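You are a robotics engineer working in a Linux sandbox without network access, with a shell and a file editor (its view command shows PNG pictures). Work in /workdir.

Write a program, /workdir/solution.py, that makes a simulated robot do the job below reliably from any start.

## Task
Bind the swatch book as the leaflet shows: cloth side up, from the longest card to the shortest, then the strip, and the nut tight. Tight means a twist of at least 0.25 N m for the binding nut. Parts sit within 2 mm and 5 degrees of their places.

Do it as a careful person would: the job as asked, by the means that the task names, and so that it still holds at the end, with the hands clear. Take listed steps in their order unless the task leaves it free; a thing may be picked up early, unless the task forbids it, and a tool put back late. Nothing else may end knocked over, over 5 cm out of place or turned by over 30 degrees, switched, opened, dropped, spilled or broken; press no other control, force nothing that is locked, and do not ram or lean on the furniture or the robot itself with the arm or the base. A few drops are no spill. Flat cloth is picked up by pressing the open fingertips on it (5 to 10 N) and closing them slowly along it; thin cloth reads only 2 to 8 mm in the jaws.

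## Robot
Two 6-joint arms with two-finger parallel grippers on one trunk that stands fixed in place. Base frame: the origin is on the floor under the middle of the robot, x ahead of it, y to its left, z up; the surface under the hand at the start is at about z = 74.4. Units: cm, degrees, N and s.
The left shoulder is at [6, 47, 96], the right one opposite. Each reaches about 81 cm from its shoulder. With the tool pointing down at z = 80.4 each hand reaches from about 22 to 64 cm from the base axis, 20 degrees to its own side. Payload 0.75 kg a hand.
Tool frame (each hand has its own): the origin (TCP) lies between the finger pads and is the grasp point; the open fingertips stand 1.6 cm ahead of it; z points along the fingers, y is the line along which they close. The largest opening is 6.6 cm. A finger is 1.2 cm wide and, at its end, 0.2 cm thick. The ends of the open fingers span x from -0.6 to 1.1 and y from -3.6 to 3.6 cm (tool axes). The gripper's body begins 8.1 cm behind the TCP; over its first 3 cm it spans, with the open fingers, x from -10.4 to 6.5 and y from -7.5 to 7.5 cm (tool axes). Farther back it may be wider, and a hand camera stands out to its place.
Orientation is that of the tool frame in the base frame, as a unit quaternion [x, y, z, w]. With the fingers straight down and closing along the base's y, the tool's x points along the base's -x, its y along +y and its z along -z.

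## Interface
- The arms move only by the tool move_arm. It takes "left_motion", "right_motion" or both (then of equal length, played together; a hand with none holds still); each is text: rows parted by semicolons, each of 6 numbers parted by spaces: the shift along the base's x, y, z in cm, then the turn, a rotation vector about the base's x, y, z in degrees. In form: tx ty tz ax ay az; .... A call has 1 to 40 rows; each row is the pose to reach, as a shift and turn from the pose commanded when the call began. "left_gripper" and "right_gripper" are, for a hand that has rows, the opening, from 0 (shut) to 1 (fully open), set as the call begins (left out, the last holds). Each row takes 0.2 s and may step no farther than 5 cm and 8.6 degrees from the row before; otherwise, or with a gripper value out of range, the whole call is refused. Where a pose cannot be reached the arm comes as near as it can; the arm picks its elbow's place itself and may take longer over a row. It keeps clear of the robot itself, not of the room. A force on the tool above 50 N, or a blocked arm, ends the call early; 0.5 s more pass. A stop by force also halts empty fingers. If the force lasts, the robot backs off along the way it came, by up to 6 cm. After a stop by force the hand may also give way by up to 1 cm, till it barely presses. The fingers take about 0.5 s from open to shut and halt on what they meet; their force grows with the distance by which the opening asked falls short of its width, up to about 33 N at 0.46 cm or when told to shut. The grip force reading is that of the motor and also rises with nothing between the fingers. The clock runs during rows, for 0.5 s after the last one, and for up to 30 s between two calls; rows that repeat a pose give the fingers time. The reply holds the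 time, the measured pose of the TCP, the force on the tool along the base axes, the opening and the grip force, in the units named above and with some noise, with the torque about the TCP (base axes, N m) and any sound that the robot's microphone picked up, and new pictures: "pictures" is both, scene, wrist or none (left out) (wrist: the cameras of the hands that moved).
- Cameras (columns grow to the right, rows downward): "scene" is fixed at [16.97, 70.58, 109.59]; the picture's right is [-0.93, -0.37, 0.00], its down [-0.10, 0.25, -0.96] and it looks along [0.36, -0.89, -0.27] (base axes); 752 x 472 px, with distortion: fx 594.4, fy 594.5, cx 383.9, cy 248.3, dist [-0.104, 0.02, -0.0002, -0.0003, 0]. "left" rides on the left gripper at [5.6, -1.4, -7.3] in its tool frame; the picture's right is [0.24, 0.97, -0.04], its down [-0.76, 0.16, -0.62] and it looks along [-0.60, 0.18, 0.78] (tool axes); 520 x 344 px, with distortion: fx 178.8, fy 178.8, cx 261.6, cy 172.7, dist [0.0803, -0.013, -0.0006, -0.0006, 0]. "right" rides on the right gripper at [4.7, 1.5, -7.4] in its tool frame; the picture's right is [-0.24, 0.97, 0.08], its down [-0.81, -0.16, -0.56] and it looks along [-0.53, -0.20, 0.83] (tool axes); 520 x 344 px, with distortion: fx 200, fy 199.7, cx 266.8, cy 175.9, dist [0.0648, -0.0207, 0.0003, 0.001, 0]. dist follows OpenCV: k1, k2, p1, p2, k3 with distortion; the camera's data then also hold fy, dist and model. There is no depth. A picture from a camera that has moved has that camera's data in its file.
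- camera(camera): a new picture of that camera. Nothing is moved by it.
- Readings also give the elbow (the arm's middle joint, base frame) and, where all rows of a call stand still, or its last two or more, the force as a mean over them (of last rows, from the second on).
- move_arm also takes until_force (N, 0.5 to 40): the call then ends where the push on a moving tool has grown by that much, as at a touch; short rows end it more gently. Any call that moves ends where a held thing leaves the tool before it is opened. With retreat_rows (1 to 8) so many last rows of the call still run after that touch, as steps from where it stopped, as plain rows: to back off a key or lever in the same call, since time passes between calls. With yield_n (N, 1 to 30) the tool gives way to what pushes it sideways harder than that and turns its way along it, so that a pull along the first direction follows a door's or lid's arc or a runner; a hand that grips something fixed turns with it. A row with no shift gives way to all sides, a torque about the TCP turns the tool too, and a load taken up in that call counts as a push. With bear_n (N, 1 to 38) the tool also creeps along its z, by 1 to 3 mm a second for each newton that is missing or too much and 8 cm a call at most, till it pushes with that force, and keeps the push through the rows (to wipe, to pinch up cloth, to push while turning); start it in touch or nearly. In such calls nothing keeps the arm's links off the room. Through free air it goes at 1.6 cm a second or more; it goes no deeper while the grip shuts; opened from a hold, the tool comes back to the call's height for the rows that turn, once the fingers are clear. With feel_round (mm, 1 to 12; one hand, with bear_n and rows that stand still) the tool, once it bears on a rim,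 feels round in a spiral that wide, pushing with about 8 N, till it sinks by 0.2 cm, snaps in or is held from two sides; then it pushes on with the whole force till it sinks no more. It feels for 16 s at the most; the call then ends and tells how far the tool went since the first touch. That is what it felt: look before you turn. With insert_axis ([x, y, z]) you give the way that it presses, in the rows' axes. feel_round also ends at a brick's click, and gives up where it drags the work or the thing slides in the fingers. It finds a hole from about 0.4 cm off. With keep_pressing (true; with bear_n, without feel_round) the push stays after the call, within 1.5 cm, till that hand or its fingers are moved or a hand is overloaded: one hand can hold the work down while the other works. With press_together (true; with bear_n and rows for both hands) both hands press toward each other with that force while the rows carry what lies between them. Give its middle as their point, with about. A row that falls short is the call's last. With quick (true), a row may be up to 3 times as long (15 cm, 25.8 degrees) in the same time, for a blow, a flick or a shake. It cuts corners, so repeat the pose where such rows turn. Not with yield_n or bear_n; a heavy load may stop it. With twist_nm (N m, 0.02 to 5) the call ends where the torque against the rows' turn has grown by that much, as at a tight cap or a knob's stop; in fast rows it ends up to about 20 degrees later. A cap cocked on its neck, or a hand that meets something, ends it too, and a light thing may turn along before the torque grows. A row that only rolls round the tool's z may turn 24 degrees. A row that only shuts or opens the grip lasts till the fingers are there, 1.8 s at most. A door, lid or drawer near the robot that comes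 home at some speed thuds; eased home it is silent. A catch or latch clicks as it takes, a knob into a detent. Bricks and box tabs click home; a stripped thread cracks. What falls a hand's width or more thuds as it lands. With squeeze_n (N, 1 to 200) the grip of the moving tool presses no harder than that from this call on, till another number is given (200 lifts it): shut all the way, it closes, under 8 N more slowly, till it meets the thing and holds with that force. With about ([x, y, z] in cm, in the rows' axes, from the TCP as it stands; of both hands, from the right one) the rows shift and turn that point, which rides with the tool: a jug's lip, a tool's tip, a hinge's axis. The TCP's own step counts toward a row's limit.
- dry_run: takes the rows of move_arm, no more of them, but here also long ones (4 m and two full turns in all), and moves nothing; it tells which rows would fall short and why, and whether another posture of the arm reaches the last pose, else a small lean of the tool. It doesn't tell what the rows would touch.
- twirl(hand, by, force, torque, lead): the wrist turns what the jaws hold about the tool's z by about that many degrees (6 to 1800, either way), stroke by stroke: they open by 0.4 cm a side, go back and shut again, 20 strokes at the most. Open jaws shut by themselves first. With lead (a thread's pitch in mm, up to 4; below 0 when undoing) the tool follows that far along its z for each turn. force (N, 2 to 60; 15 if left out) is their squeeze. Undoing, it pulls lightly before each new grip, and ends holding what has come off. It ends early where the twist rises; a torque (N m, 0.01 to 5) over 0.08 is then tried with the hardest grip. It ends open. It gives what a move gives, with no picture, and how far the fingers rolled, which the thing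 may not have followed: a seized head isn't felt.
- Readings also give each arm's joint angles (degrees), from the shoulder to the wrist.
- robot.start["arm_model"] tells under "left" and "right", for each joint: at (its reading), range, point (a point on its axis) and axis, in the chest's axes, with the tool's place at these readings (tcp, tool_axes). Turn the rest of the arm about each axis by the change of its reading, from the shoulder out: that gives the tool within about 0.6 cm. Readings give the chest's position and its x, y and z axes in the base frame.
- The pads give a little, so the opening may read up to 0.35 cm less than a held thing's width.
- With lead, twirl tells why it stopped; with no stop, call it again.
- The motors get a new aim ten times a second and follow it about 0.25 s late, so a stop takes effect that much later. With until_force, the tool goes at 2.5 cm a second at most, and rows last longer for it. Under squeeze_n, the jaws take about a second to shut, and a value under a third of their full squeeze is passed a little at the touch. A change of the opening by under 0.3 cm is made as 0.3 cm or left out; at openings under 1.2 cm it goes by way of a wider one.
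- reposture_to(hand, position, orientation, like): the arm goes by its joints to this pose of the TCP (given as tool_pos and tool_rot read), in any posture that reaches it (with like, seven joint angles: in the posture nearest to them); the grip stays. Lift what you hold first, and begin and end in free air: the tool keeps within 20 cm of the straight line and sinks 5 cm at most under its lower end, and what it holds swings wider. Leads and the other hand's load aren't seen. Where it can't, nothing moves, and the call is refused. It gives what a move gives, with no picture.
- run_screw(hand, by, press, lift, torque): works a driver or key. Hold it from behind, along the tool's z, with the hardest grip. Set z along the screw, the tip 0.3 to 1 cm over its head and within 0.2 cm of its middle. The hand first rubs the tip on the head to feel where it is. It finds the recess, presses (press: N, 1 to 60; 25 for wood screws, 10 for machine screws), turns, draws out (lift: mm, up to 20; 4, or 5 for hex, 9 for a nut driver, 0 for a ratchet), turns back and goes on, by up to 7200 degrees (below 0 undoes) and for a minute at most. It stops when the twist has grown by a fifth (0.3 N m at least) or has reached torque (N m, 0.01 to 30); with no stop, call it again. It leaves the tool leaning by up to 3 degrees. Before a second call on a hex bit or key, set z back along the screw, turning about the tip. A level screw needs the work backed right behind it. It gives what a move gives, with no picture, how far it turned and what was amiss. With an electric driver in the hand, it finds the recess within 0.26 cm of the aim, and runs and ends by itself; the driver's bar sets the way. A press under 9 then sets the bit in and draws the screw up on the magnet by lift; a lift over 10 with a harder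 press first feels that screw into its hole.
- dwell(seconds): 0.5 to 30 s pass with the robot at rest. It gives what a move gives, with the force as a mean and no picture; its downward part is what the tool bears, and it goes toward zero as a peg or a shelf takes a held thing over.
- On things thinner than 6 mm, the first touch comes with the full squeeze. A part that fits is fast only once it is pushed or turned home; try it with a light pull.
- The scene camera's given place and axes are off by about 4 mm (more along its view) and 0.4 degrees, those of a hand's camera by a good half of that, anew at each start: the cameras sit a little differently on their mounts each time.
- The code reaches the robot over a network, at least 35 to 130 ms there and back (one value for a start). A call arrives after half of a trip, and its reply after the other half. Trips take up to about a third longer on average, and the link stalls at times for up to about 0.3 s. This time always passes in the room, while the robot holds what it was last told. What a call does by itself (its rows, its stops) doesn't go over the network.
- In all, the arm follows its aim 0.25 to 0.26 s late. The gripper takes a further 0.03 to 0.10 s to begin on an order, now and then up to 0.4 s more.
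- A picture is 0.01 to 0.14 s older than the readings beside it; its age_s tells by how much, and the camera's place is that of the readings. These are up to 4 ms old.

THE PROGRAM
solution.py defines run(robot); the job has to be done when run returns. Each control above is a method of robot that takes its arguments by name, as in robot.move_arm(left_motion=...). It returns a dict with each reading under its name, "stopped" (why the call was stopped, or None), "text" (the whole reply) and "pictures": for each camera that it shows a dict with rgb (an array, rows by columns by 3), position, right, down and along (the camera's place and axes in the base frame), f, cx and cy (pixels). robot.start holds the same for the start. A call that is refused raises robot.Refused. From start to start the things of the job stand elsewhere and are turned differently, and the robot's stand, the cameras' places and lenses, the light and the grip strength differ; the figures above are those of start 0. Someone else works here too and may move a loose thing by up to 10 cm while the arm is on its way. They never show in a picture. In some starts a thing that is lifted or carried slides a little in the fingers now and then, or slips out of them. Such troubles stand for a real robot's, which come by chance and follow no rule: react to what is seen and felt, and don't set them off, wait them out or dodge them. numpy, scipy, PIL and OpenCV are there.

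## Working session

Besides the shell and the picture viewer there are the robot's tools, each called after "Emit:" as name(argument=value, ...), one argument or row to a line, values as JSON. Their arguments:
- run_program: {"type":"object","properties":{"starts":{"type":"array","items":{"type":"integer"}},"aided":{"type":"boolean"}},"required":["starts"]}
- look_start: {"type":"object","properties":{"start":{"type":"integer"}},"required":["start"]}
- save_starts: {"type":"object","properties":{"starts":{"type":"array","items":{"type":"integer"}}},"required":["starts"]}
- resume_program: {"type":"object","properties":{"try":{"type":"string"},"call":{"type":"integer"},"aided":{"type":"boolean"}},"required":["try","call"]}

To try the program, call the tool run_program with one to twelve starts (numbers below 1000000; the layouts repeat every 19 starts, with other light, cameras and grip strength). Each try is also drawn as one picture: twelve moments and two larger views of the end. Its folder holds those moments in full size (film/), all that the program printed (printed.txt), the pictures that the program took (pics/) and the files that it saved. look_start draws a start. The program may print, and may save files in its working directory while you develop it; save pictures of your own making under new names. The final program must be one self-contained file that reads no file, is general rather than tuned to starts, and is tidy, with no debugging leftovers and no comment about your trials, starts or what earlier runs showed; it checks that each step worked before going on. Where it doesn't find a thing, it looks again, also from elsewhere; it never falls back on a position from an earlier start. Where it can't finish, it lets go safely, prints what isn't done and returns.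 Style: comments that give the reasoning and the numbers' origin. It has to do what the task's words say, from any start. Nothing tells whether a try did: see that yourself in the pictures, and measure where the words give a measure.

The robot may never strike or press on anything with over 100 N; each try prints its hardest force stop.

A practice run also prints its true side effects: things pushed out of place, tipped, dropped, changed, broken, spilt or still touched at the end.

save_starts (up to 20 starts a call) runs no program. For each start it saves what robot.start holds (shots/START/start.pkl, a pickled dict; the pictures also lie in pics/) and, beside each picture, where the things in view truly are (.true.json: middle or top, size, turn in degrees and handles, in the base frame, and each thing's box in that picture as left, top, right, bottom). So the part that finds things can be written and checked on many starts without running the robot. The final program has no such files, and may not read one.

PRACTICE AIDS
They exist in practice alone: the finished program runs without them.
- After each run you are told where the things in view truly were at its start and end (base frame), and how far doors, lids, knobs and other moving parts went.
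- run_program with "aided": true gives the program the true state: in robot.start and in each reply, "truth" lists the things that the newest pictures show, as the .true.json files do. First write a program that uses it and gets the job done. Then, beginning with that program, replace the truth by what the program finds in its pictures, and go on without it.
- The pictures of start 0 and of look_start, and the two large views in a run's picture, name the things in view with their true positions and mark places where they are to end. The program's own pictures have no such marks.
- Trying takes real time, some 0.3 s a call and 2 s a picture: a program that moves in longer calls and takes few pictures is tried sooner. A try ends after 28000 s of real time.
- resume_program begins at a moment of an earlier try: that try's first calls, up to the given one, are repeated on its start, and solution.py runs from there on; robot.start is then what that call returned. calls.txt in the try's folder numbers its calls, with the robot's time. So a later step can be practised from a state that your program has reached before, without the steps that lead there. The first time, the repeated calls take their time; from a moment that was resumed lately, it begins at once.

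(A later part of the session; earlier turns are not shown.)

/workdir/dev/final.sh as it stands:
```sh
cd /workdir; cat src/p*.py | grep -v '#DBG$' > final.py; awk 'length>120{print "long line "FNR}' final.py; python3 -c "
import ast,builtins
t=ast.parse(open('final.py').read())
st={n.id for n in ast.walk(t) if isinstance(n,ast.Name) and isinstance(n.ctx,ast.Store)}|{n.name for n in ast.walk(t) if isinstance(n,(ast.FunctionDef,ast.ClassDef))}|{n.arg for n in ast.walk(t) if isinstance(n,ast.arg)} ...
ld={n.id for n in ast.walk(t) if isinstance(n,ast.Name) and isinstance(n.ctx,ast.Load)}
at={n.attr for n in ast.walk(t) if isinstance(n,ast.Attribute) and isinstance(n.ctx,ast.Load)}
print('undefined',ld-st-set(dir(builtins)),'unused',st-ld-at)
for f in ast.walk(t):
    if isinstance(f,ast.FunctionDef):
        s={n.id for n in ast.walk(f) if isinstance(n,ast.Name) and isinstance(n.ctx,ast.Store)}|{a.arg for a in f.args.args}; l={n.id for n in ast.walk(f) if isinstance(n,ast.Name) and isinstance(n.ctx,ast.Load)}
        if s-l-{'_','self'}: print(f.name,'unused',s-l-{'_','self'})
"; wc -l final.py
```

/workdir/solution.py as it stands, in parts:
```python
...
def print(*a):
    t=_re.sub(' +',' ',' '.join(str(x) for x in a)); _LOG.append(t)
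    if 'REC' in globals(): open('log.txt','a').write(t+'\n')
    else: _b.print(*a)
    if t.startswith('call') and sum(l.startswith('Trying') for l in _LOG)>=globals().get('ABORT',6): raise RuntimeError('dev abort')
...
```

```bash
cd /workdir; for r in 071_start122 071_start123; do echo $r; grep -n -B6 -A8 " under " runs/$r/log.txt | cut -c1-200; done
```

```text
071_start122
165- hand [-0.02 0. -0.01 -0. 0. -0. ] 0.92 2.3
166- track back [-0.01 0.01 -0.02 0.02] 0.82
167- peck [ 0.17 0.05 -0.61] [-2.4, -4.6, 2.5]
168- hand [ 0.03 -0. 0.05 -0. 0. 0. ] 0.79 2.3
169- track back [ 0.19 0.07 -0.02 0.11] 0.81
170- true [-0. -0.03 4.41] seen [ 0. -0.03 4.41] book [ 0.29 -0. 0.11]
171: under [array([-0.02, -0.16, -0.05, -9.75]), array([-0.05, -0.16, -0.1 , -9.77])] [0.8 0.79]
172- truth [('swatch book', [39.8, 0.9, 77.0], 116.0, 0)]
173- inspect 0.81
174- true [-0.04 -0.07 4.41] seen [-0.06 -0.05 4.22] book [0.42 0.11 0.05]
175- seat [-0.06 -0.05 0.38 0.15 -0.06 -0.3 ]
176-hold 0.4 [-14.9 -1.01 1.48 8.64 -32.23 29.16]
177- track back [ 0.05 -0.02 0.01 0.31] 0.95
178- press -0.4 [ 0.26 -0.24 0.71] [-11.3, 8.1, 6.5]
179- press -0.7 [ 0.22 -0.35 0.96] [5.2, -3.5, 9.6]
071_start123
202- track back [ 0. 0.04 0.04 -0.21] 0.83
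203- peck [-0. -0. -0.44] [0.5, 2.0, 2.6]
204- peck [ 0.08 0.11 -0.47] [-7.0, -15.4, 3.8]
205- hand [ 0. 0. 0.02 0. 0. -0. ] 0.55 2.16
206- track back [-0.01 -0.24 0.12 0.01] 0.85
207- true [ 0.02 -0.02 4.33] seen [-0.01 0.08 4.26] book [0.07 0.06 0.01]
208: under [array([-0.06, -0.1 , 0.05, -0.53]), array([-0.04, -0.1 , 0.11, -0.47])] [0.93 0.94]
209- truth [('swatch book', [38.0, 3.9, 76.8], 79.0, 0)]
210: under [array([-0.08, -0.05, 0.1 , -0.74]), array([-0.09, -0.04, 0.05, -0.71])] [0.91 0.92]
211- truth [('swatch book', [38.0, 3.8, 76.8], 79.0, 0)]
212: under [array([-0.07, 0.06, 0.12, -1.62]), array([-0.07, 0.05, 0.14, -1.71])] [0.87 0.87]
213- truth [('swatch book', [38.0, 3.6, 76.8], 78.0, 0)]
214: under [array([-0.18, -0.16, -0.14, -2.13]), array([ 1.78, 0.26, 0.93, -1.71])] [0.43 0.86]
215- truth [('swatch book', [36.1, 3.7, 77.6], 78.0, 0)]
216- pull stayed 31.2 carried 0.9
217- inspect 0.82
218- true [-0.02 -0.1 4.33] seen [-0.12 -0.22 3.81] book [0.08 0.13 0.01]
219- seat [ -0.12 -0.22 0.12 -2.65 -0.33 -175.95]
220-hold 0.6 [-13.94 2.57 1.48 -17.26 -29.9 -58.27]
221- track back [-0.11 0.06 0.06 -0.1 ] 0.81
222- press -0.4 [0.2 0.21 0.68] [-7.9, -5.4, 7.7]
```

```bash
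cd /workdir && for r in 071_start122 071_start123; do ls -l --time-style=full-iso runs/$r | awk '{print $7,$9}' | sed -n '2p;10p;20p;30p;40p;50p;$p'; ls -l --time-style=full-iso runs/$r/film.png | awk '{print $7,$9}'; done; for r in runs/069_start12*; do ls -l --time-style=full-iso $r/solution.py $r/film.png | awk '{print $7,$9}'; done; uptime; ps aux --sort=-%cpu | head -5 | cut -c1-200; nproc; df -h /workdir | tail -1; free -g
```

```text
00:00:00.000000000 calls.txt
07:15:18.589479526 d008.jpg
07:17:58.796517305 d018.jpg
07:20:33.665295736 d028.jpg
07:44:16.760155516 d038.jpg
07:52:44.992122237 d048.jpg
07:11:36.484133124 solution.py
00:00:00.000000000 runs/071_start122/film.png
00:00:00.000000000 calls.txt
07:16:14.164887227 d008.jpg
07:19:07.782835968 d018.jpg
07:21:52.710842113 d028.jpg
07:25:16.798820808 d038.jpg
07:52:18.776219636 d048.jpg
07:11:40.093165025 solution.py
00:00:00.000000000 runs/071_start123/film.png
00:00:00.000000000 runs/069_start121/film.png
05:24:07.851588976 runs/069_start121/solution.py
00:00:00.000000000 runs/069_start122/film.png
05:24:07.209740937 runs/069_start122/solution.py
00:00:00.000000000 runs/069_start123/film.png
05:24:07.554389543 runs/069_start123/solution.py
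00:00:00.000000000 runs/069_start124/film.png
05:24:03.865138435 runs/069_start124/solution.py
00:00:00.000000000 runs/069_start125/film.png
05:24:31.279340373 runs/069_start125/solution.py
 07:55:13 up 1 day, 18:13,  0 users,  load average: 0.00, 0.01, 0.00
USER       PID %CPU %MEM    VSZ   RSS TTY      STAT START   TIME COMMAND
root         1  0.3  0.3  67240 14660 ?        S<Ll Jan04   9:57 /process_api --firecracker-init --addr 0.0.0.0:2024 --max-ws-buffer-size 32768 --block-local-connections --log-vsock-port 5002 --contro
root     19686  0.2  0.0      0     0 ?        I    07:01   0:07 [kdamond.0]
root     20038  0.0  0.0      0     0 ?        I    07:10   0:00 [kworker/1:2-cgroup_pidlist_destroy]
2
/dev/vda        252G   17G   65G  21% /
               total        used        free      shared  buff/cache   available
Mem:               3           0           3           0           0           3
Swap:              0           0           0
```

```bash
cd /workdir && sh dev/final.sh && cp final.py solution.py && mkdir -p v/src_071 && cp src/*.py v/src_071/ && cp final.py v/final_071.py && diff v/final_068.py final.py; sed -n '222,400p' runs/071_start123/log.txt | grep -E "spin|twists|fan" | cut -c1-150 | tail -50
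```

```text
undefined set() unused {'_'}
2007 final.py
1613,1614c1613,1618
<     def nut_holds(self, nut):
<         """Start the thread with a short turn and lift: a nut that has caught takes the book along.
---
>     def book_under(self, nut, carried):
>         """Find the book under the held nut, where it lay or near this other pose. Returns its pose and the view."""
>         view = self.arm.look()
>         view.hide(nut.corners(view.tool @ nut.held), 4)
>         fits = [refit(self.back, T, [view], [.2, .2, .1, .004, .03, .04]) for T in (self.back.T, carried)]
>         return max(fits, key=lambda fit: fit[1])[0], view
1616,1619c1620,1631
<         A move along the line of sight hardly shows in the picture, so the hand also steps aside.
<         """
<         self.arm.roll(SHORT)
<         arm, back, low = self.arm, self.back, self.arm.tool
---
>     def nut_holds(self, nut):
>         """Start the thread with a short turn and lift: a nut that has caught takes the book along."""
>         arm, back = self.arm, self.back
>         # A stiff thread does so as it turns. That is proof enough, and the tail must not sweep on into other things.
>         for _ in range(3):
>             arm.roll(SHORT / 3)
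>             turn = yaw_of(inv(back.T) @ self.book_under(nut, back.T @ at(yaw=-SHORT / 3))[0])
>             if turn < -SHORT / 6:
>                 back.T = back.T @ at(yaw=turn)
>                 return True
>         # A move along the line of sight hardly shows in the picture, so the hand also steps aside.
>         low = arm.tool
1622,1627c1634,1636
<         view = arm.look()
<         view.hide(nut.corners(view.tool @ nut.held), 4)
<         poses = back.T, at(*(arm.tool - low)[:3, 3]) @ back.T
<         fits = [refit(back, T, [view], [.2, .2, .1, .004, .03, .04]) for T in poses]
<         seen = view.project(max(fits, key=lambda f: f[1])[0][:3, 3])
<         stayed, carried = (norm(view.project(T[:3, 3]) - seen) for T in poses)
---
>         lifted = at(*(arm.tool - low)[:3, 3]) @ back.T
>         seen, view = self.book_under(nut, lifted)
>         stayed, carried = (norm(view.project(T[:3, 3]) - view.project(seen[:3, 3])) for T in (back.T, lifted))
 fan [-0.04 -0.06] drawn 0.0 true [-0.06 -0.08 -0.09] book [38.1, 3.8] 79 [-4.2, -3.8, 14.4]
 spin [0.] 0.12 2.16
 fan [-0.04 -0.05] drawn 0.0 true [-0.06 -0.06 -0.05] book [38.1, 3.9] 78 [-3.4, -3.0, 14.5]
 spin [-0.02] 0.09 2.16
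 fan [-0.06 -0.06] drawn 0.0 true [-0.06 -0.08 -0.09] book [38.1, 3.9] 79 [-3.8, -2.9, 13.3]
 spin [-0.01] 0.07 2.16
 fan [-0.06 -0.07] drawn 0.0 true [-0.06 -0.14 -0.15] book [38.1, 3.9] 78 [-4.0, -3.3, 14.1]
 fan [-0.06 -0.07] drawn 0.2 true [-0.16 -0.16 -0.19] book [38.1, 3.9] 79 [8.2, 6.5, 11.5]
 fan [-0.04 -0.05] drawn 0.4 true [-0.04 -0.04 -0.05] book [38.1, 3.9] 78 [7.5, 7.8, 10.4]
 spin [0.01] 0.08 2.2
 fan [-0.03 -0.05] drawn 0.4 true [-0.04 -0.04 -0.05] book [38.1, 3.9] 78 [6.5, 6.5, 12.2]
 spin [-0.03] 0.07 2.2
 fan [-0.03 -0.05] drawn 0.4 true [-0.04 -0.14 -0.13] book [38.1, 3.9] 78 [6.9, 6.6, 12.2]
 spin [0.01] 0.08 2.2
 fan [-0.03 -0.05] drawn 0.4 true [-0.04 -0.14 -0.15] book [38.1, 3.9] 78 [7.0, 5.7, 11.2]
 spin [0.] 0.09 2.2
 fan [-0.03 -0.05] drawn 0.4 true [-0.04 -0.04 -0.05] book [38.1, 3.9] 78 [5.4, 5.8, 10.8]
 spin [0.03] 0.09 2.2
 fan [-0.03 -0.05] drawn 0.4 true [-0.04 -0.04 -0.03] book [38.1, 3.9] 78 [5.1, 5.5, 11.2]
 spin [0.02] 0.09 2.2
 fan [-0.03 -0.05] drawn 0.4 true [-0.04 -0.07 -0.07] book [38.1, 3.9] 79 [5.6, 5.8, 11.2]
 spin [ 0.02 -0.01 -0.06 -0.04] 0.09 2.2
 fan [-0.03 -0.05] drawn 0.4 true [-0.04 -0.04 -0.03] book [38.1, 3.9] 78 [5.3, 4.9, 12.0]
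 spin [ 0.06 0.03 -0.05 -0.02] 0.09 2.2
 fan [-0.02 -0.04] drawn 0.4 true [-0.04 -0.14 -0.13] book [38.1, 3.9] 78 [4.9, 5.3, 11.6]
 spin [0.04 0.01 0.04 0. ] 0.09 2.2
 fan [-0.02 -0.04] drawn 0.4 true [-0.04 -0.04 -0.03] book [38.1, 3.9] 78 [4.9, 5.3, 11.0]
 spin [-0. 0.06 0.05 0.03] 0.09 2.2
 fan [-0.02 -0.04] drawn 0.4 true [-0.06 -0.06 -0.05] book [38.0, 4.0] 78 [5.3, 4.7, 11.5]
 spin [-0.02 0.05 0.03 -0.03] 0.09 2.2
 fan [-0.02 -0.04] drawn 0.4 true [-0.06 -0.06 -0.05] book [38.0, 4.0] 78 [5.2, 4.5, 11.5]
 spin [-0.01 -0.01 -0.05 -0.06] 0.09 2.2
 fan [-0.02 -0.04] drawn 0.4 true [-0.06 -0.06 -0.05] book [38.0, 4.0] 78 [4.6, 4.6, 11.1]
 spin [-0.02 -0.02 -0.02 -0.02] 0.09 2.2
 fan [-0.02 -0.04] drawn 0.4 true [-0.06 -0.04 -0.05] book [38.0, 4.0] 78 [5.4, 4.1, 11.8]
 spin [ 0.05 -0.02 -0.03 -0.03] 0.08 2.2
 fan [-0.02 -0.04] drawn 0.4 true [-0.06 -0.06 -0.05] book [38.0, 4.0] 78 [5.4, 4.9, 11.8]
 spin [-0.02 -0.02 0.03 0.09] 0.08 2.2
 fan [-0.02 -0.04] drawn 0.4 true [-0.06 -0.16 -0.15] book [38.0, 4.0] 78 [4.6, 4.2, 12.2]
 spin [0.03 0.09 0.11 0.28] 0.09 2.2
 fan [-0.02 -0.04] drawn 0.4 true [-0.04 -0.04 -0.03] book [38.1, 4.0] 78 [4.2, 3.4, 11.1]
 twists [0.27 0.32 0.22 0.31 0.38 0.38] 2.16 angle before 181
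 fan [-0.02 -0.04] drawn 0.4 true [-0.02 -0. -0.07] book [38.2, 4.1] 76 [4.7, 4.3, 12.3]
 twists [0.36 0.42] 2.16 angle before 208
 fan [-0.02 -0.04] drawn 0.4 true [-0.05 -0.1 -0.07] book [38.2, 4.1] 76 [5.6, 3.0, 12.0]
 twists [0.31 0.39 0.41] 2.16 angle before 217
 fan [-0.02 -0.04] drawn 0.4 true [-0.05 -0.02 -0.07] book [38.2, 4.1] 76 [4.8, 4.0, 12.2]
```

```bash
cd /workdir && cmp final.py solution.py && grep -c DBG solution.py
```

```text
0
```

Emit:
run_program(
  starts=[126,127,128,129,130,131],
)

```text
start 126: the program ran to its end; ended at 885 s after 614 calls; force stops 0; side effects: none; picture: runs/072_start126/film.png
truly, at the start (base frame, cm): swatch book back middle [43.1, -0.9, 76.7], turned -72.0 degrees; green satin swatch middle [44.1, 23.3, 76.5], turned 93.0 degrees; cream cotton swatch middle [33.9, -18.0, 76.5], turned 99.0 degrees; red satin swatch middle [47.7, 14.0, 76.5], turned -79.0 degrees; grey wool swatch middle [32.2, 12.3, 76.5], turned -77.0 degrees; purple lining swatch middle [49.1, -15.8, 76.5], turned 100.0 degrees; black crepe swatch middle [29.3, 21.4, 76.5], turned 87.0 degrees; binding strip middle [46.4, -26.6, 76.7], turned -74.0 degrees; binding nut middle [37.9, -22.0, 75.9], turned -126.0 degrees; card rest middle [39.6, 18.1, 75.5], turned -84.0 degrees; jar lid middle [37.1, 34.2, 75.9], turned -114.0 degrees; card rest middle [40.9, -21.8, 75.5], turned -80.0 degrees; nozzle slider middle [27.5, 44.5, 76.1], turned -134.0 degrees; puffer bulb middle [46.1, 45.1, 77.7], turned -96.0 degrees; chalk jar middle [37.4, 47.5, 77.2], turned -64.0 degrees; leaflet middle [71.7, -0.2, 88.0], turned -95.0 degrees
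truly, at the end (base frame, cm): swatch book back middle [33.6, -2.8, 76.7], turned 46.0 degrees; green satin swatch middle [33.4, -2.5, 75.3], turned 46.0 degrees; cream cotton swatch middle [32.7, -1.8, 75.6], turned 46.0 degrees; red satin swatch middle [32.0, -1.2, 75.9], turned 46.0 degrees; grey wool swatch middle [31.3, -0.5, 76.2], turned 46.0 degrees; purple lining swatch middle [30.6, 0.1, 76.5], turned 46.0 degrees; black crepe swatch middle [29.9, 0.9, 76.8], turned 47.0 degrees; binding strip middle [28.5, 2.1, 77.3], turned 46.0 degrees; binding nut middle [28.5, 2.2, 78.4], turned -171.0 degrees; jar lid middle [37.1, 34.2, 75.9], turned -114.0 degrees; orange tray middle [39.2, -43.7, 75.9], turned -131.0 degrees; card rest middle [40.9, -21.8, 75.5], turned -80.0 degrees; tension nut middle [33.6, -52.9, 75.4], turned -146.0 degrees; card rest middle [39.6, 18.1, 75.5], turned -84.0 degrees; bobbin winder middle [43.5, -59.5, 79.6], turned -117.0 degrees
Trying again: the back is not where it was
The swatch book is bound.

start 127: the program ran to its end; ended at 851 s after 647 calls; force stops 0; side effects: none; picture: runs/072_start127/film.png
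truly, at the start (base frame, cm): swatch book back middle [41.9, -0.2, 76.6], turned 111.0 degrees; green satin swatch middle [53.2, 24.8, 76.3], turned 84.0 degrees; cream cotton swatch middle [43.5, -16.0, 76.3], turned 126.0 degrees; red satin swatch middle [55.2, 14.5, 76.3], turned 85.0 degrees; grey wool swatch middle [39.0, 15.9, 76.3], turned 92.0 degrees; purple lining swatch middle [57.3, -7.4, 76.3], turned 116.0 degrees; black crepe swatch middle [36.8, 25.4, 76.3], turned 102.0 degrees; binding strip middle [59.2, -17.6, 76.6], turned -147.0 degrees; binding nut middle [31.4, -16.5, 75.3], turned -176.0 degrees; card rest middle [51.7, -16.4, 75.4], turned -60.0 degrees; orange tray middle [43.0, -40.1, 75.9], turned -92.0 degrees; card rest middle [47.5, 19.8, 75.4], turned -94.0 degrees; nozzle slider middle [34.7, 41.4, 76.0], turned -84.0 degrees
truly, at the end (base frame, cm): swatch book back middle [42.6, 0.1, 76.6], turned 112.0 degrees; green satin swatch middle [42.3, 0.1, 75.3], turned 112.0 degrees; cream cotton swatch middle [41.5, -0.3, 75.5], turned 112.0 degrees; red satin swatch middle [40.6, -0.7, 75.8], turned 112.0 degrees; grey wool swatch middle [39.8, -1.0, 76.1], turned 112.0 degrees; purple lining swatch middle [38.9, -1.4, 76.4], turned 112.0 degrees; black crepe swatch middle [38.0, -1.7, 76.6], turned 112.0 degrees; binding strip middle [36.3, -2.4, 77.1], turned -68.0 degrees; binding nut middle [36.3, -2.4, 78.2], turned -71.0 degrees; nozzle slider middle [34.7, 41.4, 76.0], turned -84.0 degrees; orange tray middle [43.0, -40.1, 75.9], turned -92.0 degrees; jar lid middle [46.9, 44.7, 75.9], turned -44.0 degrees; tension nut middle [38.7, -55.1, 75.3], turned -65.0 degrees; card rest middle [47.5, 19.8, 75.4], turned -94.0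 degrees; puffer bulb middle [53.0, 47.8, 77.5], turned -109.0 degrees; card rest middle [51.6, -16.5, 75.4], turned -60.0 degrees
The swatch book is bound.

start 128: the program ran to its end; ended at 783 s after 576 calls; force stops 0; side effects: none; picture: runs/072_start128/film.png
truly, at the start (base frame, cm): swatch book back middle [40.5, -6.1, 76.9], turned -88.0 degrees; green satin swatch middle [45.8, 4.4, 76.4], turned 84.0 degrees; cream cotton swatch middle [35.1, -29.0, 76.4], turned 97.0 degrees; red satin swatch middle [32.5, -19.2, 76.4], turned 88.0 degrees; grey wool swatch middle [48.3, -17.9, 76.4], turned 105.0 degrees; purple lining swatch middle [29.9, 4.3, 76.4], turned 93.0 degrees; black crepe swatch middle [50.5, -26.9, 76.4], turned 82.0 degrees; binding strip middle [33.9, 12.4, 76.7], turned -27.0 degrees; binding nut middle [23.6, -16.2, 75.4], turned -74.0 degrees; card rest middle [39.3, 8.8, 75.5], turned 91.0 degrees; card rest middle [40.0, -23.3, 75.5], turned 96.0 degrees; orange tray middle [25.8, -49.7, 76.0], turned -62.0 degrees; jar lid middle [37.9, 24.4, 76.0], turned -102.0 degrees; tension nut middle [24.7, -66.0, 75.5], turned -59.0 degrees; bobbin winder middle [35.5, -74.6, 80.0], turned -129.0 degrees; leaflet middle [68.7, -1.9, 87.8], turned -90.0 degrees
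truly, at the end (base frame, cm): swatch book back middle [34.7, -6.8, 76.9], turned 82.0 degrees; green satin swatch middle [34.3, -6.7, 75.4], turned 82.0 degrees; cream cotton swatch middle [33.3, -6.6, 75.7], turned 82.0 degrees; red satin swatch middle [32.3, -6.5, 76.0], turned 81.0 degrees; grey wool swatch middle [31.2, -6.3, 76.3], turned 82.0 degrees; purple lining swatch middle [30.2, -6.1, 76.6], turned 82.0 degrees; black crepe swatch middle [29.2, -6.0, 77.0], turned 82.0 degrees; binding strip middle [27.2, -5.7, 77.5], turned 81.0 degrees; binding nut middle [27.1, -5.7, 78.7], turned -81.0 degrees; nozzle slider middle [27.8, 34.4, 76.1], turned -136.0 degrees; orange tray middle [25.8, -49.7, 76.0], turned -62.0 degrees; jar lid middle [37.9, 24.4, 76.0], turned -102.0 degrees; card rest middle [40.0, -23.3, 75.5], turned 96.0 degrees; puffer bulb middle [51.0, 27.9, 77.7], turned -141.0 degrees; card rest middle [39.3, 8.8, 75.5], turned 91.0 degrees; tension nut middle [24.7, -66.0, 75.5], turned -59.0 degrees
The swatch book is bound.

start 129: the program ran to its end; ended at 1341 s after 909 calls; force stops 0; side effects: none; picture: runs/072_start129/film.png
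truly, at the start (base frame, cm): swatch book back middle [39.6, 6.4, 75.9], turned -92.0 degrees; green satin swatch middle [50.7, -3.2, 75.7], turned -74.0 degrees; cream cotton swatch middle [37.7, 23.8, 75.7], turned -86.0 degrees; red satin swatch middle [54.1, -11.1, 75.7], turned -89.0 degrees; grey wool swatch middle [38.2, -13.7, 75.7], turned -74.0 degrees; purple lining swatch middle [54.6, 25.6, 75.7], turned 92.0 degrees; black crepe swatch middle [35.0, -5.7, 75.7], turned 87.0 degrees; binding strip middle [52.7, 17.6, 75.9], turned -10.0 degrees; binding nut middle [31.5, -12.2, 75.1], turned 148.0 degrees; card rest middle [46.0, -8.3, 74.8], turned -81.0 degrees; orange tray middle [41.7, -27.6, 75.3], turned -144.0 degrees; card rest middle [45.1, 20.1, 74.8], turned -82.0 degrees; tension nut middle [35.5, -43.0, 74.7], turned -77.0 degrees; jar lid middle [41.2, 42.8, 75.2], turned -31.0 degrees
truly, at the end (base frame, cm): swatch book back middle [36.9, 4.0, 75.9], turned 97.0 degrees; green satin swatch middle [36.6, 4.0, 74.6], turned 97.0 degrees; cream cotton swatch middle [35.7, 3.9, 74.9], turned 97.0 degrees; red satin swatch middle [34.8, 3.8, 75.1], turned 97.0 degrees; grey wool swatch middle [33.9, 3.7, 75.4], turned 97.0 degrees; purple lining swatch middle [32.9, 3.5, 75.7], turned 97.0 degrees; black crepe swatch middle [32.0, 3.4, 76.0], turned 97.0 degrees; binding strip middle [30.2, 3.2, 76.5], turned 97.0 degrees; binding nut middle [30.2, 3.1, 77.5], turned -141.0 degrees; tension nut middle [35.5, -43.0, 74.7], turned -77.0 degrees; orange tray middle [41.7, -27.6, 75.3], turned -144.0 degrees; jar lid middle [41.2, 42.8, 75.2], turned -31.0 degrees; chalk jar middle [45.4, 47.6, 76.5], turned -50.0 degrees; card rest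 middle [45.1, 20.1, 74.8], turned -82.0 degrees; nozzle slider middle [36.0, 55.8, 75.4], turned -94.0 degrees; bobbin winder middle [49.0, -54.5, 78.7], turned -117.0 degrees
Trying again: the fingers did not get down beside the nut
Trying again: the fingers did not get down beside the nut
The swatch book is bound.

start 130: the program ran to its end; ended at 971 s after 689 calls; force stops 0; side effects: none; picture: runs/072_start130/film.png
truly, at the start (base frame, cm): swatch book back middle [35.9, 1.1, 75.8], turned -93.0 degrees; green satin swatch middle [44.0, 22.1, 75.6], turned 74.0 degrees; cream cotton swatch middle [34.7, -11.8, 75.6], turned 92.0 degrees; red satin swatch middle [42.2, 12.3, 75.6], turned -110.0 degrees; grey wool swatch middle [28.8, 16.7, 75.6], turned 82.0 degrees; purple lining swatch middle [48.4, -10.4, 75.6], turned -83.0 degrees; black crepe swatch middle [30.0, 25.6, 75.6], turned -109.0 degrees; binding strip middle [48.3, -19.2, 75.9], turned 158.0 degrees; binding nut middle [44.7, -26.8, 74.5], turned -150.0 degrees; card rest middle [37.7, 18.8, 74.7], turned -107.0 degrees; card rest middle [40.9, -15.9, 74.7], turned -85.0 degrees; puffer bulb middle [50.1, 39.7, 76.8], turned -115.0 degrees; jar lid middle [33.1, 42.8, 75.1], turned -112.0 degrees; chalk jar middle [41.6, 49.5, 76.3], turned -86.0 degrees; nozzle slider middle [26.3, 45.2, 75.2], turned -91.0 degrees; leaflet middle [66.7, -4.9, 87.7], turned -86.0 degrees
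truly, at the end (base frame, cm): swatch book back middle [34.6, 2.1, 75.8], turned 65.0 degrees; green satin swatch middle [34.3, 2.3, 74.4], turned 65.0 degrees; cream cotton swatch middle [33.4, 2.7, 74.7], turned 65.0 degrees; red satin swatch middle [32.5, 3.1, 75.0], turned 65.0 degrees; grey wool swatch middle [31.7, 3.5, 75.3], turned 65.0 degrees; purple lining swatch middle [30.9, 3.8, 75.6], turned 65.0 degrees; black crepe swatch middle [30.0, 4.2, 75.8], turned 65.0 degrees; binding strip middle [28.4, 5.0, 76.4], turned -115.0 degrees; binding nut middle [28.3, 5.0, 77.4], turned -23.0 degrees; orange tray middle [41.4, -40.9, 75.2], turned -148.0 degrees; card rest middle [37.7, 18.8, 74.7], turned -107.0 degrees; tension nut middle [33.0, -56.1, 74.6], turned -32.0 degrees; card rest middle [40.9, -15.9, 74.7], turned -85.0 degrees; bobbin winder middle [40.7, -64.5, 78.6], turned -125.0 degrees
Trying again: stopped in row 6 (left hand): the held thing left the tool; the commanded pose is now the measured one
The swatch book is bound.

start 131: the program ran to its end; ended at 812 s after 583 calls; force stops 0; side effects: none; picture: runs/072_start131/film.png
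truly, at the start (base frame, cm): swatch book back middle [49.6, 4.2, 76.2], turned -87.0 degrees; green satin swatch middle [57.1, 24.0, 75.8], turned -97.0 degrees; cream cotton swatch middle [43.5, -6.4, 75.8], turned 85.0 degrees; red satin swatch middle [59.4, 15.3, 75.8], turned 91.0 degrees; grey wool swatch middle [43.5, 15.2, 75.8], turned 86.0 degrees; purple lining swatch middle [58.2, -9.0, 75.8], turned 86.0 degrees; black crepe swatch middle [41.4, 24.1, 75.8], turned 76.0 degrees; binding strip middle [51.4, -17.3, 76.0], turned -117.0 degrees; binding nut middle [55.3, -23.6, 74.7], turned 46.0 degrees; card rest middle [51.7, 19.4, 74.8], turned -89.0 degrees; card rest middle [48.9, -11.5, 74.8], turned -101.0 degrees; orange tray middle [47.0, -33.7, 75.3], turned -136.0 degrees; nozzle slider middle [40.5, 44.0, 75.2], turned -47.0 degrees; puffer bulb middle [58.7, 39.6, 76.7], turned -40.0 degrees
truly, at the end (base frame, cm): swatch book back middle [42.8, 2.5, 76.2], turned 101.0 degrees; green satin swatch middle [42.5, 2.4, 74.6], turned 100.0 degrees; cream cotton swatch middle [41.4, 2.2, 74.9], turned 100.0 degrees; red satin swatch middle [40.3, 2.0, 75.2], turned 100.0 degrees; grey wool swatch middle [39.3, 1.8, 75.6], turned 100.0 degrees; purple lining swatch middle [38.2, 1.6, 75.9], turned 100.0 degrees; black crepe swatch middle [37.2, 1.5, 76.2], turned 100.0 degrees; binding strip middle [35.1, 1.1, 76.8], turned -80.0 degrees; binding nut middle [35.1, 1.1, 78.0], turned -10.0 degrees; tension nut middle [31.8, -51.2, 74.7], turned -129.0 degrees; nozzle slider middle [40.5, 44.0, 75.2], turned -47.0 degrees; orange tray middle [47.0, -33.7, 75.3], turned -136.0 degrees; card rest middle [51.7, 19.4, 74.8], turned -89.0 degrees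; card rest middle [49.1, -12.0, 74.8], turned -100.0 degrees; bobbin winder middle [51.6, -59.2, 79.3], turned -108.0 degrees
The swatch book is bound.
```

Emit:
run_program(
  starts=[132,133,134,135,136],
)

```text
start 132: the program ran to its end; ended at 874 s after 609 calls; force stops 0; side effects: none; picture: runs/073_start132/film.png
truly, at the start (base frame, cm): swatch book back middle [32.5, -0.9, 75.3], turned 87.0 degrees; green satin swatch middle [48.5, -18.1, 75.0], turned 86.0 degrees; cream cotton swatch middle [29.3, 20.6, 75.0], turned 95.0 degrees; red satin swatch middle [50.0, -27.6, 75.0], turned 81.0 degrees; grey wool swatch middle [34.3, -25.7, 75.0], turned 80.0 degrees; purple lining swatch middle [45.6, 21.4, 75.0], turned -92.0 degrees; black crepe swatch middle [32.7, -17.0, 75.0], turned -103.0 degrees; binding strip middle [43.0, 12.8, 75.3], turned -84.0 degrees; binding nut middle [51.8, 5.0, 73.9], turned 95.0 degrees; card rest middle [36.7, 16.5, 74.0], turned -84.0 degrees; card rest middle [42.8, -22.2, 74.0], turned -94.0 degrees; jar lid middle [40.6, 34.0, 74.3], turned -130.0 degrees; orange tray middle [34.9, -43.5, 74.3], turned -104.0 degrees; nozzle slider middle [28.7, 38.6, 74.5], turned -43.0 degrees
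truly, at the end (base frame, cm): swatch book back middle [34.7, -3.1, 75.3], turned 64.0 degrees; green satin swatch middle [34.4, -3.0, 73.8], turned 64.0 degrees; cream cotton swatch middle [33.4, -2.5, 74.1], turned 64.0 degrees; red satin swatch middle [32.5, -2.0, 74.4], turned 64.0 degrees; grey wool swatch middle [31.5, -1.5, 74.8], turned 64.0 degrees; purple lining swatch middle [30.6, -1.1, 75.1], turned 64.0 degrees; black crepe swatch middle [29.6, -0.6, 75.4], turned 64.0 degrees; binding strip middle [27.7, 0.4, 76.0], turned 64.0 degrees; binding nut middle [27.7, 0.3, 77.1], turned -92.0 degrees; nozzle slider middle [28.7, 38.6, 74.5], turned -43.0 degrees; orange tray middle [34.9, -43.5, 74.3], turned -104.0 degrees; jar lid middle [40.6, 34.0, 74.3], turned -130.0 degrees; puffer bulb middle [42.9, 45.3, 76.0], turned -37.0 degrees; card rest middle [42.8, -22.3, 74.0], turned -94.0 degrees; card rest middle [36.7, 16.5, 74.0], turned -84.0 degrees; tension nut middle [26.2, -59.5, 73.9], turned -145.0 degrees
The swatch book is bound.

start 133: the program ran to its end; ended at 997 s after 741 calls; force stops 0; side effects: none; picture: runs/073_start133/film.png
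truly, at the start (base frame, cm): swatch book back middle [48.1, -1.4, 76.6], turned -94.0 degrees; green satin swatch middle [55.0, -11.3, 76.3], turned -87.0 degrees; cream cotton swatch middle [43.7, 16.6, 76.3], turned 85.0 degrees; red satin swatch middle [57.8, -19.5, 76.3], turned 102.0 degrees; grey wool swatch middle [43.6, -19.8, 76.3], turned -87.0 degrees; purple lining swatch middle [58.8, 16.5, 76.3], turned -73.0 degrees; black crepe swatch middle [41.1, -11.3, 76.3], turned 97.0 degrees; binding strip middle [55.3, 7.7, 76.5], turned -88.0 degrees; binding nut middle [45.9, -27.9, 75.1], turned -15.0 degrees; card rest middle [50.0, 11.9, 75.3], turned -88.0 degrees; card rest middle [50.6, -15.6, 75.3], turned -87.0 degrees; jar lid middle [52.8, 33.7, 75.6], turned -106.0 degrees; orange tray middle [56.3, -37.5, 75.7], turned -29.0 degrees; nozzle slider middle [39.9, 43.7, 75.8], turned -78.0 degrees; puffer bulb middle [53.6, 43.9, 77.4], turned -92.0 degrees
truly, at the end (base frame, cm): swatch book back middle [46.1, -1.0, 76.6], turned 90.0 degrees; green satin swatch middle [45.7, -0.9, 75.1], turned 90.0 degrees; cream cotton swatch middle [44.7, -1.0, 75.4], turned 91.0 degrees; red satin swatch middle [43.7, -1.0, 75.7], turned 90.0 degrees; grey wool swatch middle [42.7, -1.0, 76.0], turned 90.0 degrees; purple lining swatch middle [41.6, -1.0, 76.3], turned 90.0 degrees; black crepe swatch middle [40.6, -1.0, 76.6], turned 90.0 degrees; binding strip middle [38.6, -1.0, 77.2], turned -89.0 degrees; binding nut middle [38.6, -1.0, 78.3], turned 89.0 degrees; nozzle slider middle [39.9, 43.7, 75.8], turned -78.0 degrees; chalk jar middle [48.2, 48.1, 76.9], turned -133.0 degrees; jar lid middle [52.8, 33.7, 75.6], turned -106.0 degrees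; puffer bulb middle [53.6, 43.9, 77.4], turned -92.0 degrees; card rest middle [50.6, -15.6, 75.3], turned -87.0 degrees; orange tray middle [56.3, -37.5, 75.7], turned -29.0 degrees; hem marker foot middle [43.9, 60.2, 77.0], turned -88.0 degrees
The swatch book is bound.

start 134: the program ran to its end; ended at 905 s after 673 calls; force stops 0; side effects: none; picture: runs/073_start134/film.png
truly, at the start (base frame, cm): swatch book back middle [37.5, -3.2, 75.7], turned 109.0 degrees; green satin swatch middle [49.1, 22.1, 75.5], turned 98.0 degrees; cream cotton swatch middle [39.9, -18.1, 75.5], turned 98.0 degrees; red satin swatch middle [51.3, 14.2, 75.5], turned 98.0 degrees; grey wool swatch middle [35.5, 13.6, 75.5], turned 79.0 degrees; purple lining swatch middle [55.0, -16.1, 75.5], turned 103.0 degrees; black crepe swatch middle [33.3, 22.1, 75.5], turned 76.0 degrees; binding strip middle [51.5, -25.6, 75.7], turned -118.0 degrees; binding nut middle [46.0, -21.3, 74.8], turned 179.0 degrees; card rest middle [43.8, 17.8, 74.5], turned -89.0 degrees; card rest middle [47.0, -21.5, 74.5], turned -82.0 degrees; jar lid middle [46.4, 34.8, 74.8], turned -78.0 degrees; nozzle slider middle [33.0, 38.7, 74.9], turned -111.0 degrees; puffer bulb middle [57.2, 36.4, 76.4], turned -124.0 degrees; orange tray middle [45.3, -41.8, 74.8], turned -45.0 degrees; chalk jar middle [44.0, 47.1, 76.0], turned -59.0 degrees
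truly, at the end (base frame, cm): swatch book back middle [38.3, -2.7, 75.6], turned 111.0 degrees; green satin swatch middle [38.1, -2.8, 74.2], turned 111.0 degrees; cream cotton swatch middle [37.1, -3.2, 74.5], turned 111.0 degrees; red satin swatch middle [36.2, -3.5, 74.8], turned 112.0 degrees; grey wool swatch middle [35.3, -3.9, 75.1], turned 112.0 degrees; purple lining swatch middle [34.4, -4.3, 75.4], turned 112.0 degrees; black crepe swatch middle [33.5, -4.6, 75.7], turned 111.0 degrees; binding strip middle [31.7, -5.3, 76.2], turned -69.0 degrees; binding nut middle [31.7, -5.3, 77.3], turned -20.0 degrees; nozzle slider middle [33.0, 38.7, 74.9], turned -111.0 degrees; jar lid middle [46.4, 34.8, 74.8], turned -78.0 degrees; chalk jar middle [44.0, 47.1, 76.0], turned -59.0 degrees; orange tray middle [45.3, -41.8, 74.8], turned -45.0 degrees; card rest middle [43.8, 17.8, 74.5], turned -89.0 degrees; tension nut middle [29.9, -59.3, 74.4], turned -140.0 degrees; card rest middle [47.0, -21.5, 74.5], turned -82.0 degrees
The swatch book is bound.

start 135: the program ran to its end; ended at 1057 s after 804 calls; force stops 0; side effects: none; picture: runs/073_start135/film.png
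truly, at the start (base frame, cm): swatch book back middle [47.7, 6.1, 75.8], turned -104.0 degrees; green satin swatch middle [47.1, 30.3, 75.6], turned 86.0 degrees; cream cotton swatch middle [34.3, -0.5, 75.6], turned -118.0 degrees; red satin swatch middle [48.5, 21.4, 75.6], turned -94.0 degrees; grey wool swatch middle [33.6, 22.6, 75.6], turned -91.0 degrees; purple lining swatch middle [48.6, -5.8, 75.6], turned 53.0 degrees; black crepe swatch middle [32.5, 31.9, 75.6], turned 94.0 degrees; binding strip middle [39.7, -11.6, 75.9], turned 0.0 degrees; binding nut middle [52.0, -18.3, 74.5], turned 145.0 degrees; card rest middle [41.6, 26.6, 74.6], turned -94.0 degrees; card rest middle [38.4, -7.3, 74.6], turned -110.0 degrees; jar lid middle [44.6, 47.4, 75.0], turned -113.0 degrees; puffer bulb middle [54.4, 44.6, 76.8], turned -69.0 degrees; chalk jar middle [48.8, 52.7, 76.3], turned -89.0 degrees; orange tray middle [36.3, -32.8, 75.1], turned -84.0 degrees; nozzle slider middle [37.4, 56.3, 75.2], turned -57.0 degrees
truly, at the end (base frame, cm): swatch book back middle [40.0, 8.0, 75.8], turned 57.0 degrees; green satin swatch middle [39.7, 8.1, 74.4], turned 57.0 degrees; cream cotton swatch middle [38.9, 8.7, 74.7], turned 57.0 degrees; red satin swatch middle [38.1, 9.2, 75.0], turned 57.0 degrees; grey wool swatch middle [37.2, 9.7, 75.3], turned 57.0 degrees; purple lining swatch middle [36.4, 10.3, 75.6], turned 57.0 degrees; black crepe swatch middle [35.6, 10.8, 75.9], turned 57.0 degrees; binding strip middle [34.0, 11.9, 76.4], turned 57.0 degrees; binding nut middle [34.0, 11.9, 77.5], turned 12.0 degrees; tension nut middle [23.2, -46.4, 74.5], turned -94.0 degrees; orange tray middle [36.3, -32.8, 75.1], turned -84.0 degrees; card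 rest middle [41.6, 26.6, 74.6], turned -94.0 degrees; jar lid middle [44.6, 47.4, 75.0], turned -113.0 degrees; bobbin winder middle [37.5, -56.5, 78.7], turned -48.0 degrees; card rest middle [38.4, -7.3, 74.6], turned -110.0 degrees; puffer bulb middle [54.4, 44.6, 76.8], turned -69.0 degrees
Trying again: the card 3 is not where it was
The swatch book is bound.

start 136: the program ran to its end; ended at 983 s after 672 calls; force stops 0; side effects: none; picture: runs/073_start136/film.png
truly, at the start (base frame, cm): swatch book back middle [51.6, 4.0, 75.2], turned -92.0 degrees; green satin swatch middle [57.8, 23.4, 74.8], turned -114.0 degrees; cream cotton swatch middle [40.3, -10.6, 74.8], turned 79.0 degrees; red satin swatch middle [58.0, 14.0, 74.8], turned -112.0 degrees; grey wool swatch middle [43.3, 17.5, 74.8], turned 88.0 degrees; purple lining swatch middle [56.4, -11.9, 74.8], turned -90.0 degrees; black crepe swatch middle [43.5, 26.6, 74.8], turned 84.0 degrees; binding strip middle [50.2, -20.7, 75.0], turned 81.0 degrees; binding nut middle [36.6, -18.5, 75.4], turned 123.0 degrees; card rest middle [51.9, 20.2, 73.8], turned -104.0 degrees; card rest middle [46.5, -15.5, 73.8], turned -96.0 degrees; jar lid middle [57.0, 36.4, 74.2], turned -57.0 degrees; chalk jar middle [54.5, 44.1, 75.4], turned -90.0 degrees; nozzle slider middle [46.5, 49.6, 74.3], turned -134.0 degrees; orange tray middle [37.8, -38.9, 74.3], turned -95.0 degrees; puffer bulb middle [65.8, 45.8, 75.8], turned -50.0 degrees
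truly, at the end (base frame, cm): swatch book back middle [43.2, 1.8, 75.2], turned 130.0 degrees; green satin swatch middle [42.9, 1.7, 73.7], turned 130.0 degrees; cream cotton swatch middle [42.2, 0.9, 74.0], turned 131.0 degrees; red satin swatch middle [41.4, 0.2, 74.3], turned 131.0 degrees; grey wool swatch middle [40.6, -0.4, 74.6], turned 130.0 degrees; purple lining swatch middle [39.8, -1.1, 74.9], turned 130.0 degrees; black crepe swatch middle [39.0, -1.8, 75.2], turned 130.0 degrees; binding strip middle [37.4, -3.1, 75.8], turned 131.0 degrees; binding nut middle [37.4, -3.1, 76.9], turned -24.0 degrees; orange tray middle [37.8, -38.9, 74.3], turned -95.0 degrees; tension nut middle [33.0, -49.4, 73.8], turned -134.0 degrees; card rest middle [46.5, -15.5, 73.8], turned -96.0 degrees; card rest middle [51.9, 20.2, 73.8], turned -104.0 degrees; chalk jar middle [54.5, 44.1, 75.4], turned -90.0 degrees; jar lid middle [57.0, 36.4, 74.2], turned -57.0 degrees; bobbin winder middle [49.1, -60.1, 78.2], turned -129.0 degrees
The swatch book is bound.
```

```bash
cd /workdir && python3 - <<'E'
import numpy as np, cv2, glob
D={126:[(33.6,-2.8,46),(33.4,-2.5,46),(32.7,-1.8,46),(32.0,-1.2,46),(31.3,-.5,46),(30.6,.1,46),(29.9,.9,47),(28.5,2.1,46)],
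127:[(42.6,.1,112),(42.3,.1,112),(41.5,-.3,112),(40.6,-.7,112),(39.8,-1,112),(38.9,-1.4,112),(38,-1.7,112),(36.3,-2.4,112)],
128:[(34.7,-6.8,82),(34.3,-6.7,82),(33.3,-6.6,82),(32.3,-6.5,81),(31.2,-6.3,82),(30.2,-6.1,82),(29.2,-6,82),(27.2,-5.7,81)],
129:[(36.9,4,97),(36.6,4,97),(35.7,3.9,97),(34.8,3.8,97),(33.9,3.7,97),(32.9,3.5,97),(32,3.4,97),(30.2,3.2,97)],
130:[(34.6,2.1,65),(34.3,2.3,65),(33.4,2.7,65),(32.5,3.1,65),(31.7,3.5,65),(30.9,3.8,65),(30,4.2,65),(28.4,5,65)],
131:[(42.8,2.5,101),(42.5,2.4,100),(41.4,2.2,100),(40.3,2,100),(39.3,1.8,100),(38.2,1.6,100),(37.2,1.5,100),(35.1,1.1,100)],
132:[(34.7,-3.1,64),(34.4,-3,64),(33.4,-2.5,64),(32.5,-2,64),(31.5,-1.5,64),(30.6,-1.1,64),(29.6,-.6,64),(27.7,.4,64)],
133:[(46.1,-1,90),(45.7,-.9,90),(44.7,-1,91),(43.7,-1,90),(42.7,-1,90),(41.6,-1,90),(40.6,-1,90),(38.6,-1,91)],
134:[(38.3,-2.7,111),(38.1,-2.8,111),(37.1,-3.2,111),(36.2,-3.5,112),(35.3,-3.9,112),(34.4,-4.3,112),(33.5,-4.6,111),(31.7,-5.3,111)],
135:[(40,8,57),(39.7,8.1,57),(38.9,8.7,57),(38.1,9.2,57),(37.2,9.7,57),(36.4,10.3,57),(35.6,10.8,57),(34,11.9,57)],
136:[(43.2,1.8,130),(42.9,1.7,130),(42.2,.9,131),(41.4,.2,131),(40.6,-.4,130),(39.8,-1.1,130),(39,-1.8,130),(37.4,-3.1,131)]}
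for s,P in D.items():
    P=np.array(P); a=np.radians(P[0,2]); lat=(P[1:,:2]-P[0,:2])@[np.cos(a),np.sin(a)]
    print(s,'side mm',(10*lat).round(1),'max turn',np.abs(P[1:,2]-P[0,2]).max())
ims=[]
for s in D:
    r=glob.glob('runs/07[23]_start%d'%s)[0]
    f=sorted(glob.glob(r+'/pics/*t.png'),key=lambda p:int(p.split('/')[-1].split('_')[0]))[-1]
    im=cv2.imread(f); cv2.putText(im,str(s),(5,335),0,.8,(0,255,255),2); ims.append(im)
ims.append(ims[0]*0)
cv2.imwrite('v/ends.png',np.vstack([np.hstack(ims[i:i+3]) for i in range(0,12,3)]))
E
cmp solution.py runs/073_start136/solution.py && cmp solution.py runs/072_start126/solution.py && echo same; grep -nE "open\(|truth|DBG|pickle|imwrite|start [0-9]|trial" solution.py; grep -n "print(" solution.py; sed -n 1,40p solution.py; awk 'length>120' solution.py | wc -l
```

```text
126 side mm [ 0.8  0.9  0.4  0.6  0.   0.9 -0.2] max turn 1.0
127 side mm [ 1.1  0.4  0.1  0.3 -0.   0.5  0.4] max turn 0.0
128 side mm [ 0.4  0.  -0.4  0.1  0.7  0.3  0.5] max turn 1.0
129 side mm [ 0.4  0.5  0.6  0.7 -0.1  0.   0.2] max turn 0.0
130 side mm [ 0.5  0.4  0.2  0.4 -0.2 -0.4  0.1] max turn 0.0
131 side mm [-0.4 -0.3 -0.1 -0.2 -0.1  0.9  0.9] max turn 1.0
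132 side mm [-0.4 -0.3  0.2  0.4  0.   0.1  0.8] max turn 0.0
133 side mm [ 1. -0. -0. -0. -0. -0. -0.] max turn 1.0
134 side mm [-0.2 -0.4  0.1 -0.5 -1.  -0.5 -0.6] max turn 1.0
135 side mm [-0.8 -0.1 -0.3 -1.  -0.3 -0.5  0. ] max turn 0.0
136 side mm [ 1.2 -0.5 -0.7 -0.1 -0.4 -0.6 -0.3] max turn 1.0
same
1826:                print('Trying again:', error)
2004:        print('The swatch book is bound.')
2006:        print('Stopped: %s. Not done: %s.' % (error, ', '.join(job.undone)))
"""Bind the swatch book: six cards from the longest to the shortest, then the strip, then the nut, tight.

The holes leave about a millimetre round the post, while the arms' readings are off by millimetres and degrees. So:
1. Both hands photograph the table. The errors of the joints' readings are fitted so that these pictures agree.
2. The parts are found by their holes and measured by fitting their outlines to the pictures' edges.
3. The hands must thread nearly upright, which they can't do everywhere. A planner picks a place for the back, and for
   each part a hand, a grasp and, where need be, a stop on the table to take it anew.
4. Each part is measured in the hand together with the book, threaded, let go, and checked in new pictures.
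5. One hand pins the book while the other runs the nut down. The wrist's torque tells when it is tight.
A step that fails frees the hand, looks for what may have moved, and is tried again.

Units are cm, radians, N and N m. Poses are 4 x 4 transforms, in the base frame unless said otherwise.
"""
import copy
from contextlib import suppress
from itertools import cycle, product

import cv2
import numpy as np
from scipy.optimize import least_squares
from scipy.spatial.transform import Rotation

DEG = np.pi / 180

# The hand in its tool frame, from the robot's description and its pictures.
OPENING = 6.6  # the largest opening
TIP = 1.6  # how far the fingertips stand ahead of the TCP
PAD = .3  # the middle of the pads, which span x from -0.2 to 0.8
RAIL = 7.9  # the radius that the fingers' rail sweeps when the hand rolls
# Corners of one finger with its knuckle, with y counted from its inner face.
FINGER = np.array([[.6, 0, 1.6], [.6, .3, 1.6], [-.6, 0, 1.6], [-.6, .3, 1.6], [1.1, 2.2, -2.2], [1.3, 3.6, -3],
                   [1.3, 4.2, -4.3], [1.3, 3.5, -5.5], [-1.3, 4.2, -4.3], [-1.3, 3.5, -5.5], [1.3, 0, -6],
                   [-1.6, 0, -6], [-1.6, 0, -7.5], [1, 0, -7.5], [0, 3, -7.5]])
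# Outermost points of the hand: knuckles, rail, motor block, camera and wrist.
HAND = np.array([[x, side * y, z] for side in (1, -1) for x, y, z in (
    (0, 5.5, -2.2), (0, 7.5, -4.3), (-2.5, 7.5, -7), (2.5, 7.5, -7), (-10.4, 2, -8.5), (-7, 2, -8.5),
    (-10.4, 2, -13.5), (6.5, 2, -6.5), (5, 2.5, -14), (0, 5.5, -14))])

# The room. The table's height is the description's and only a first guess; the cameras tell the true one.
TABLE_GUESS = 74.4
0
```

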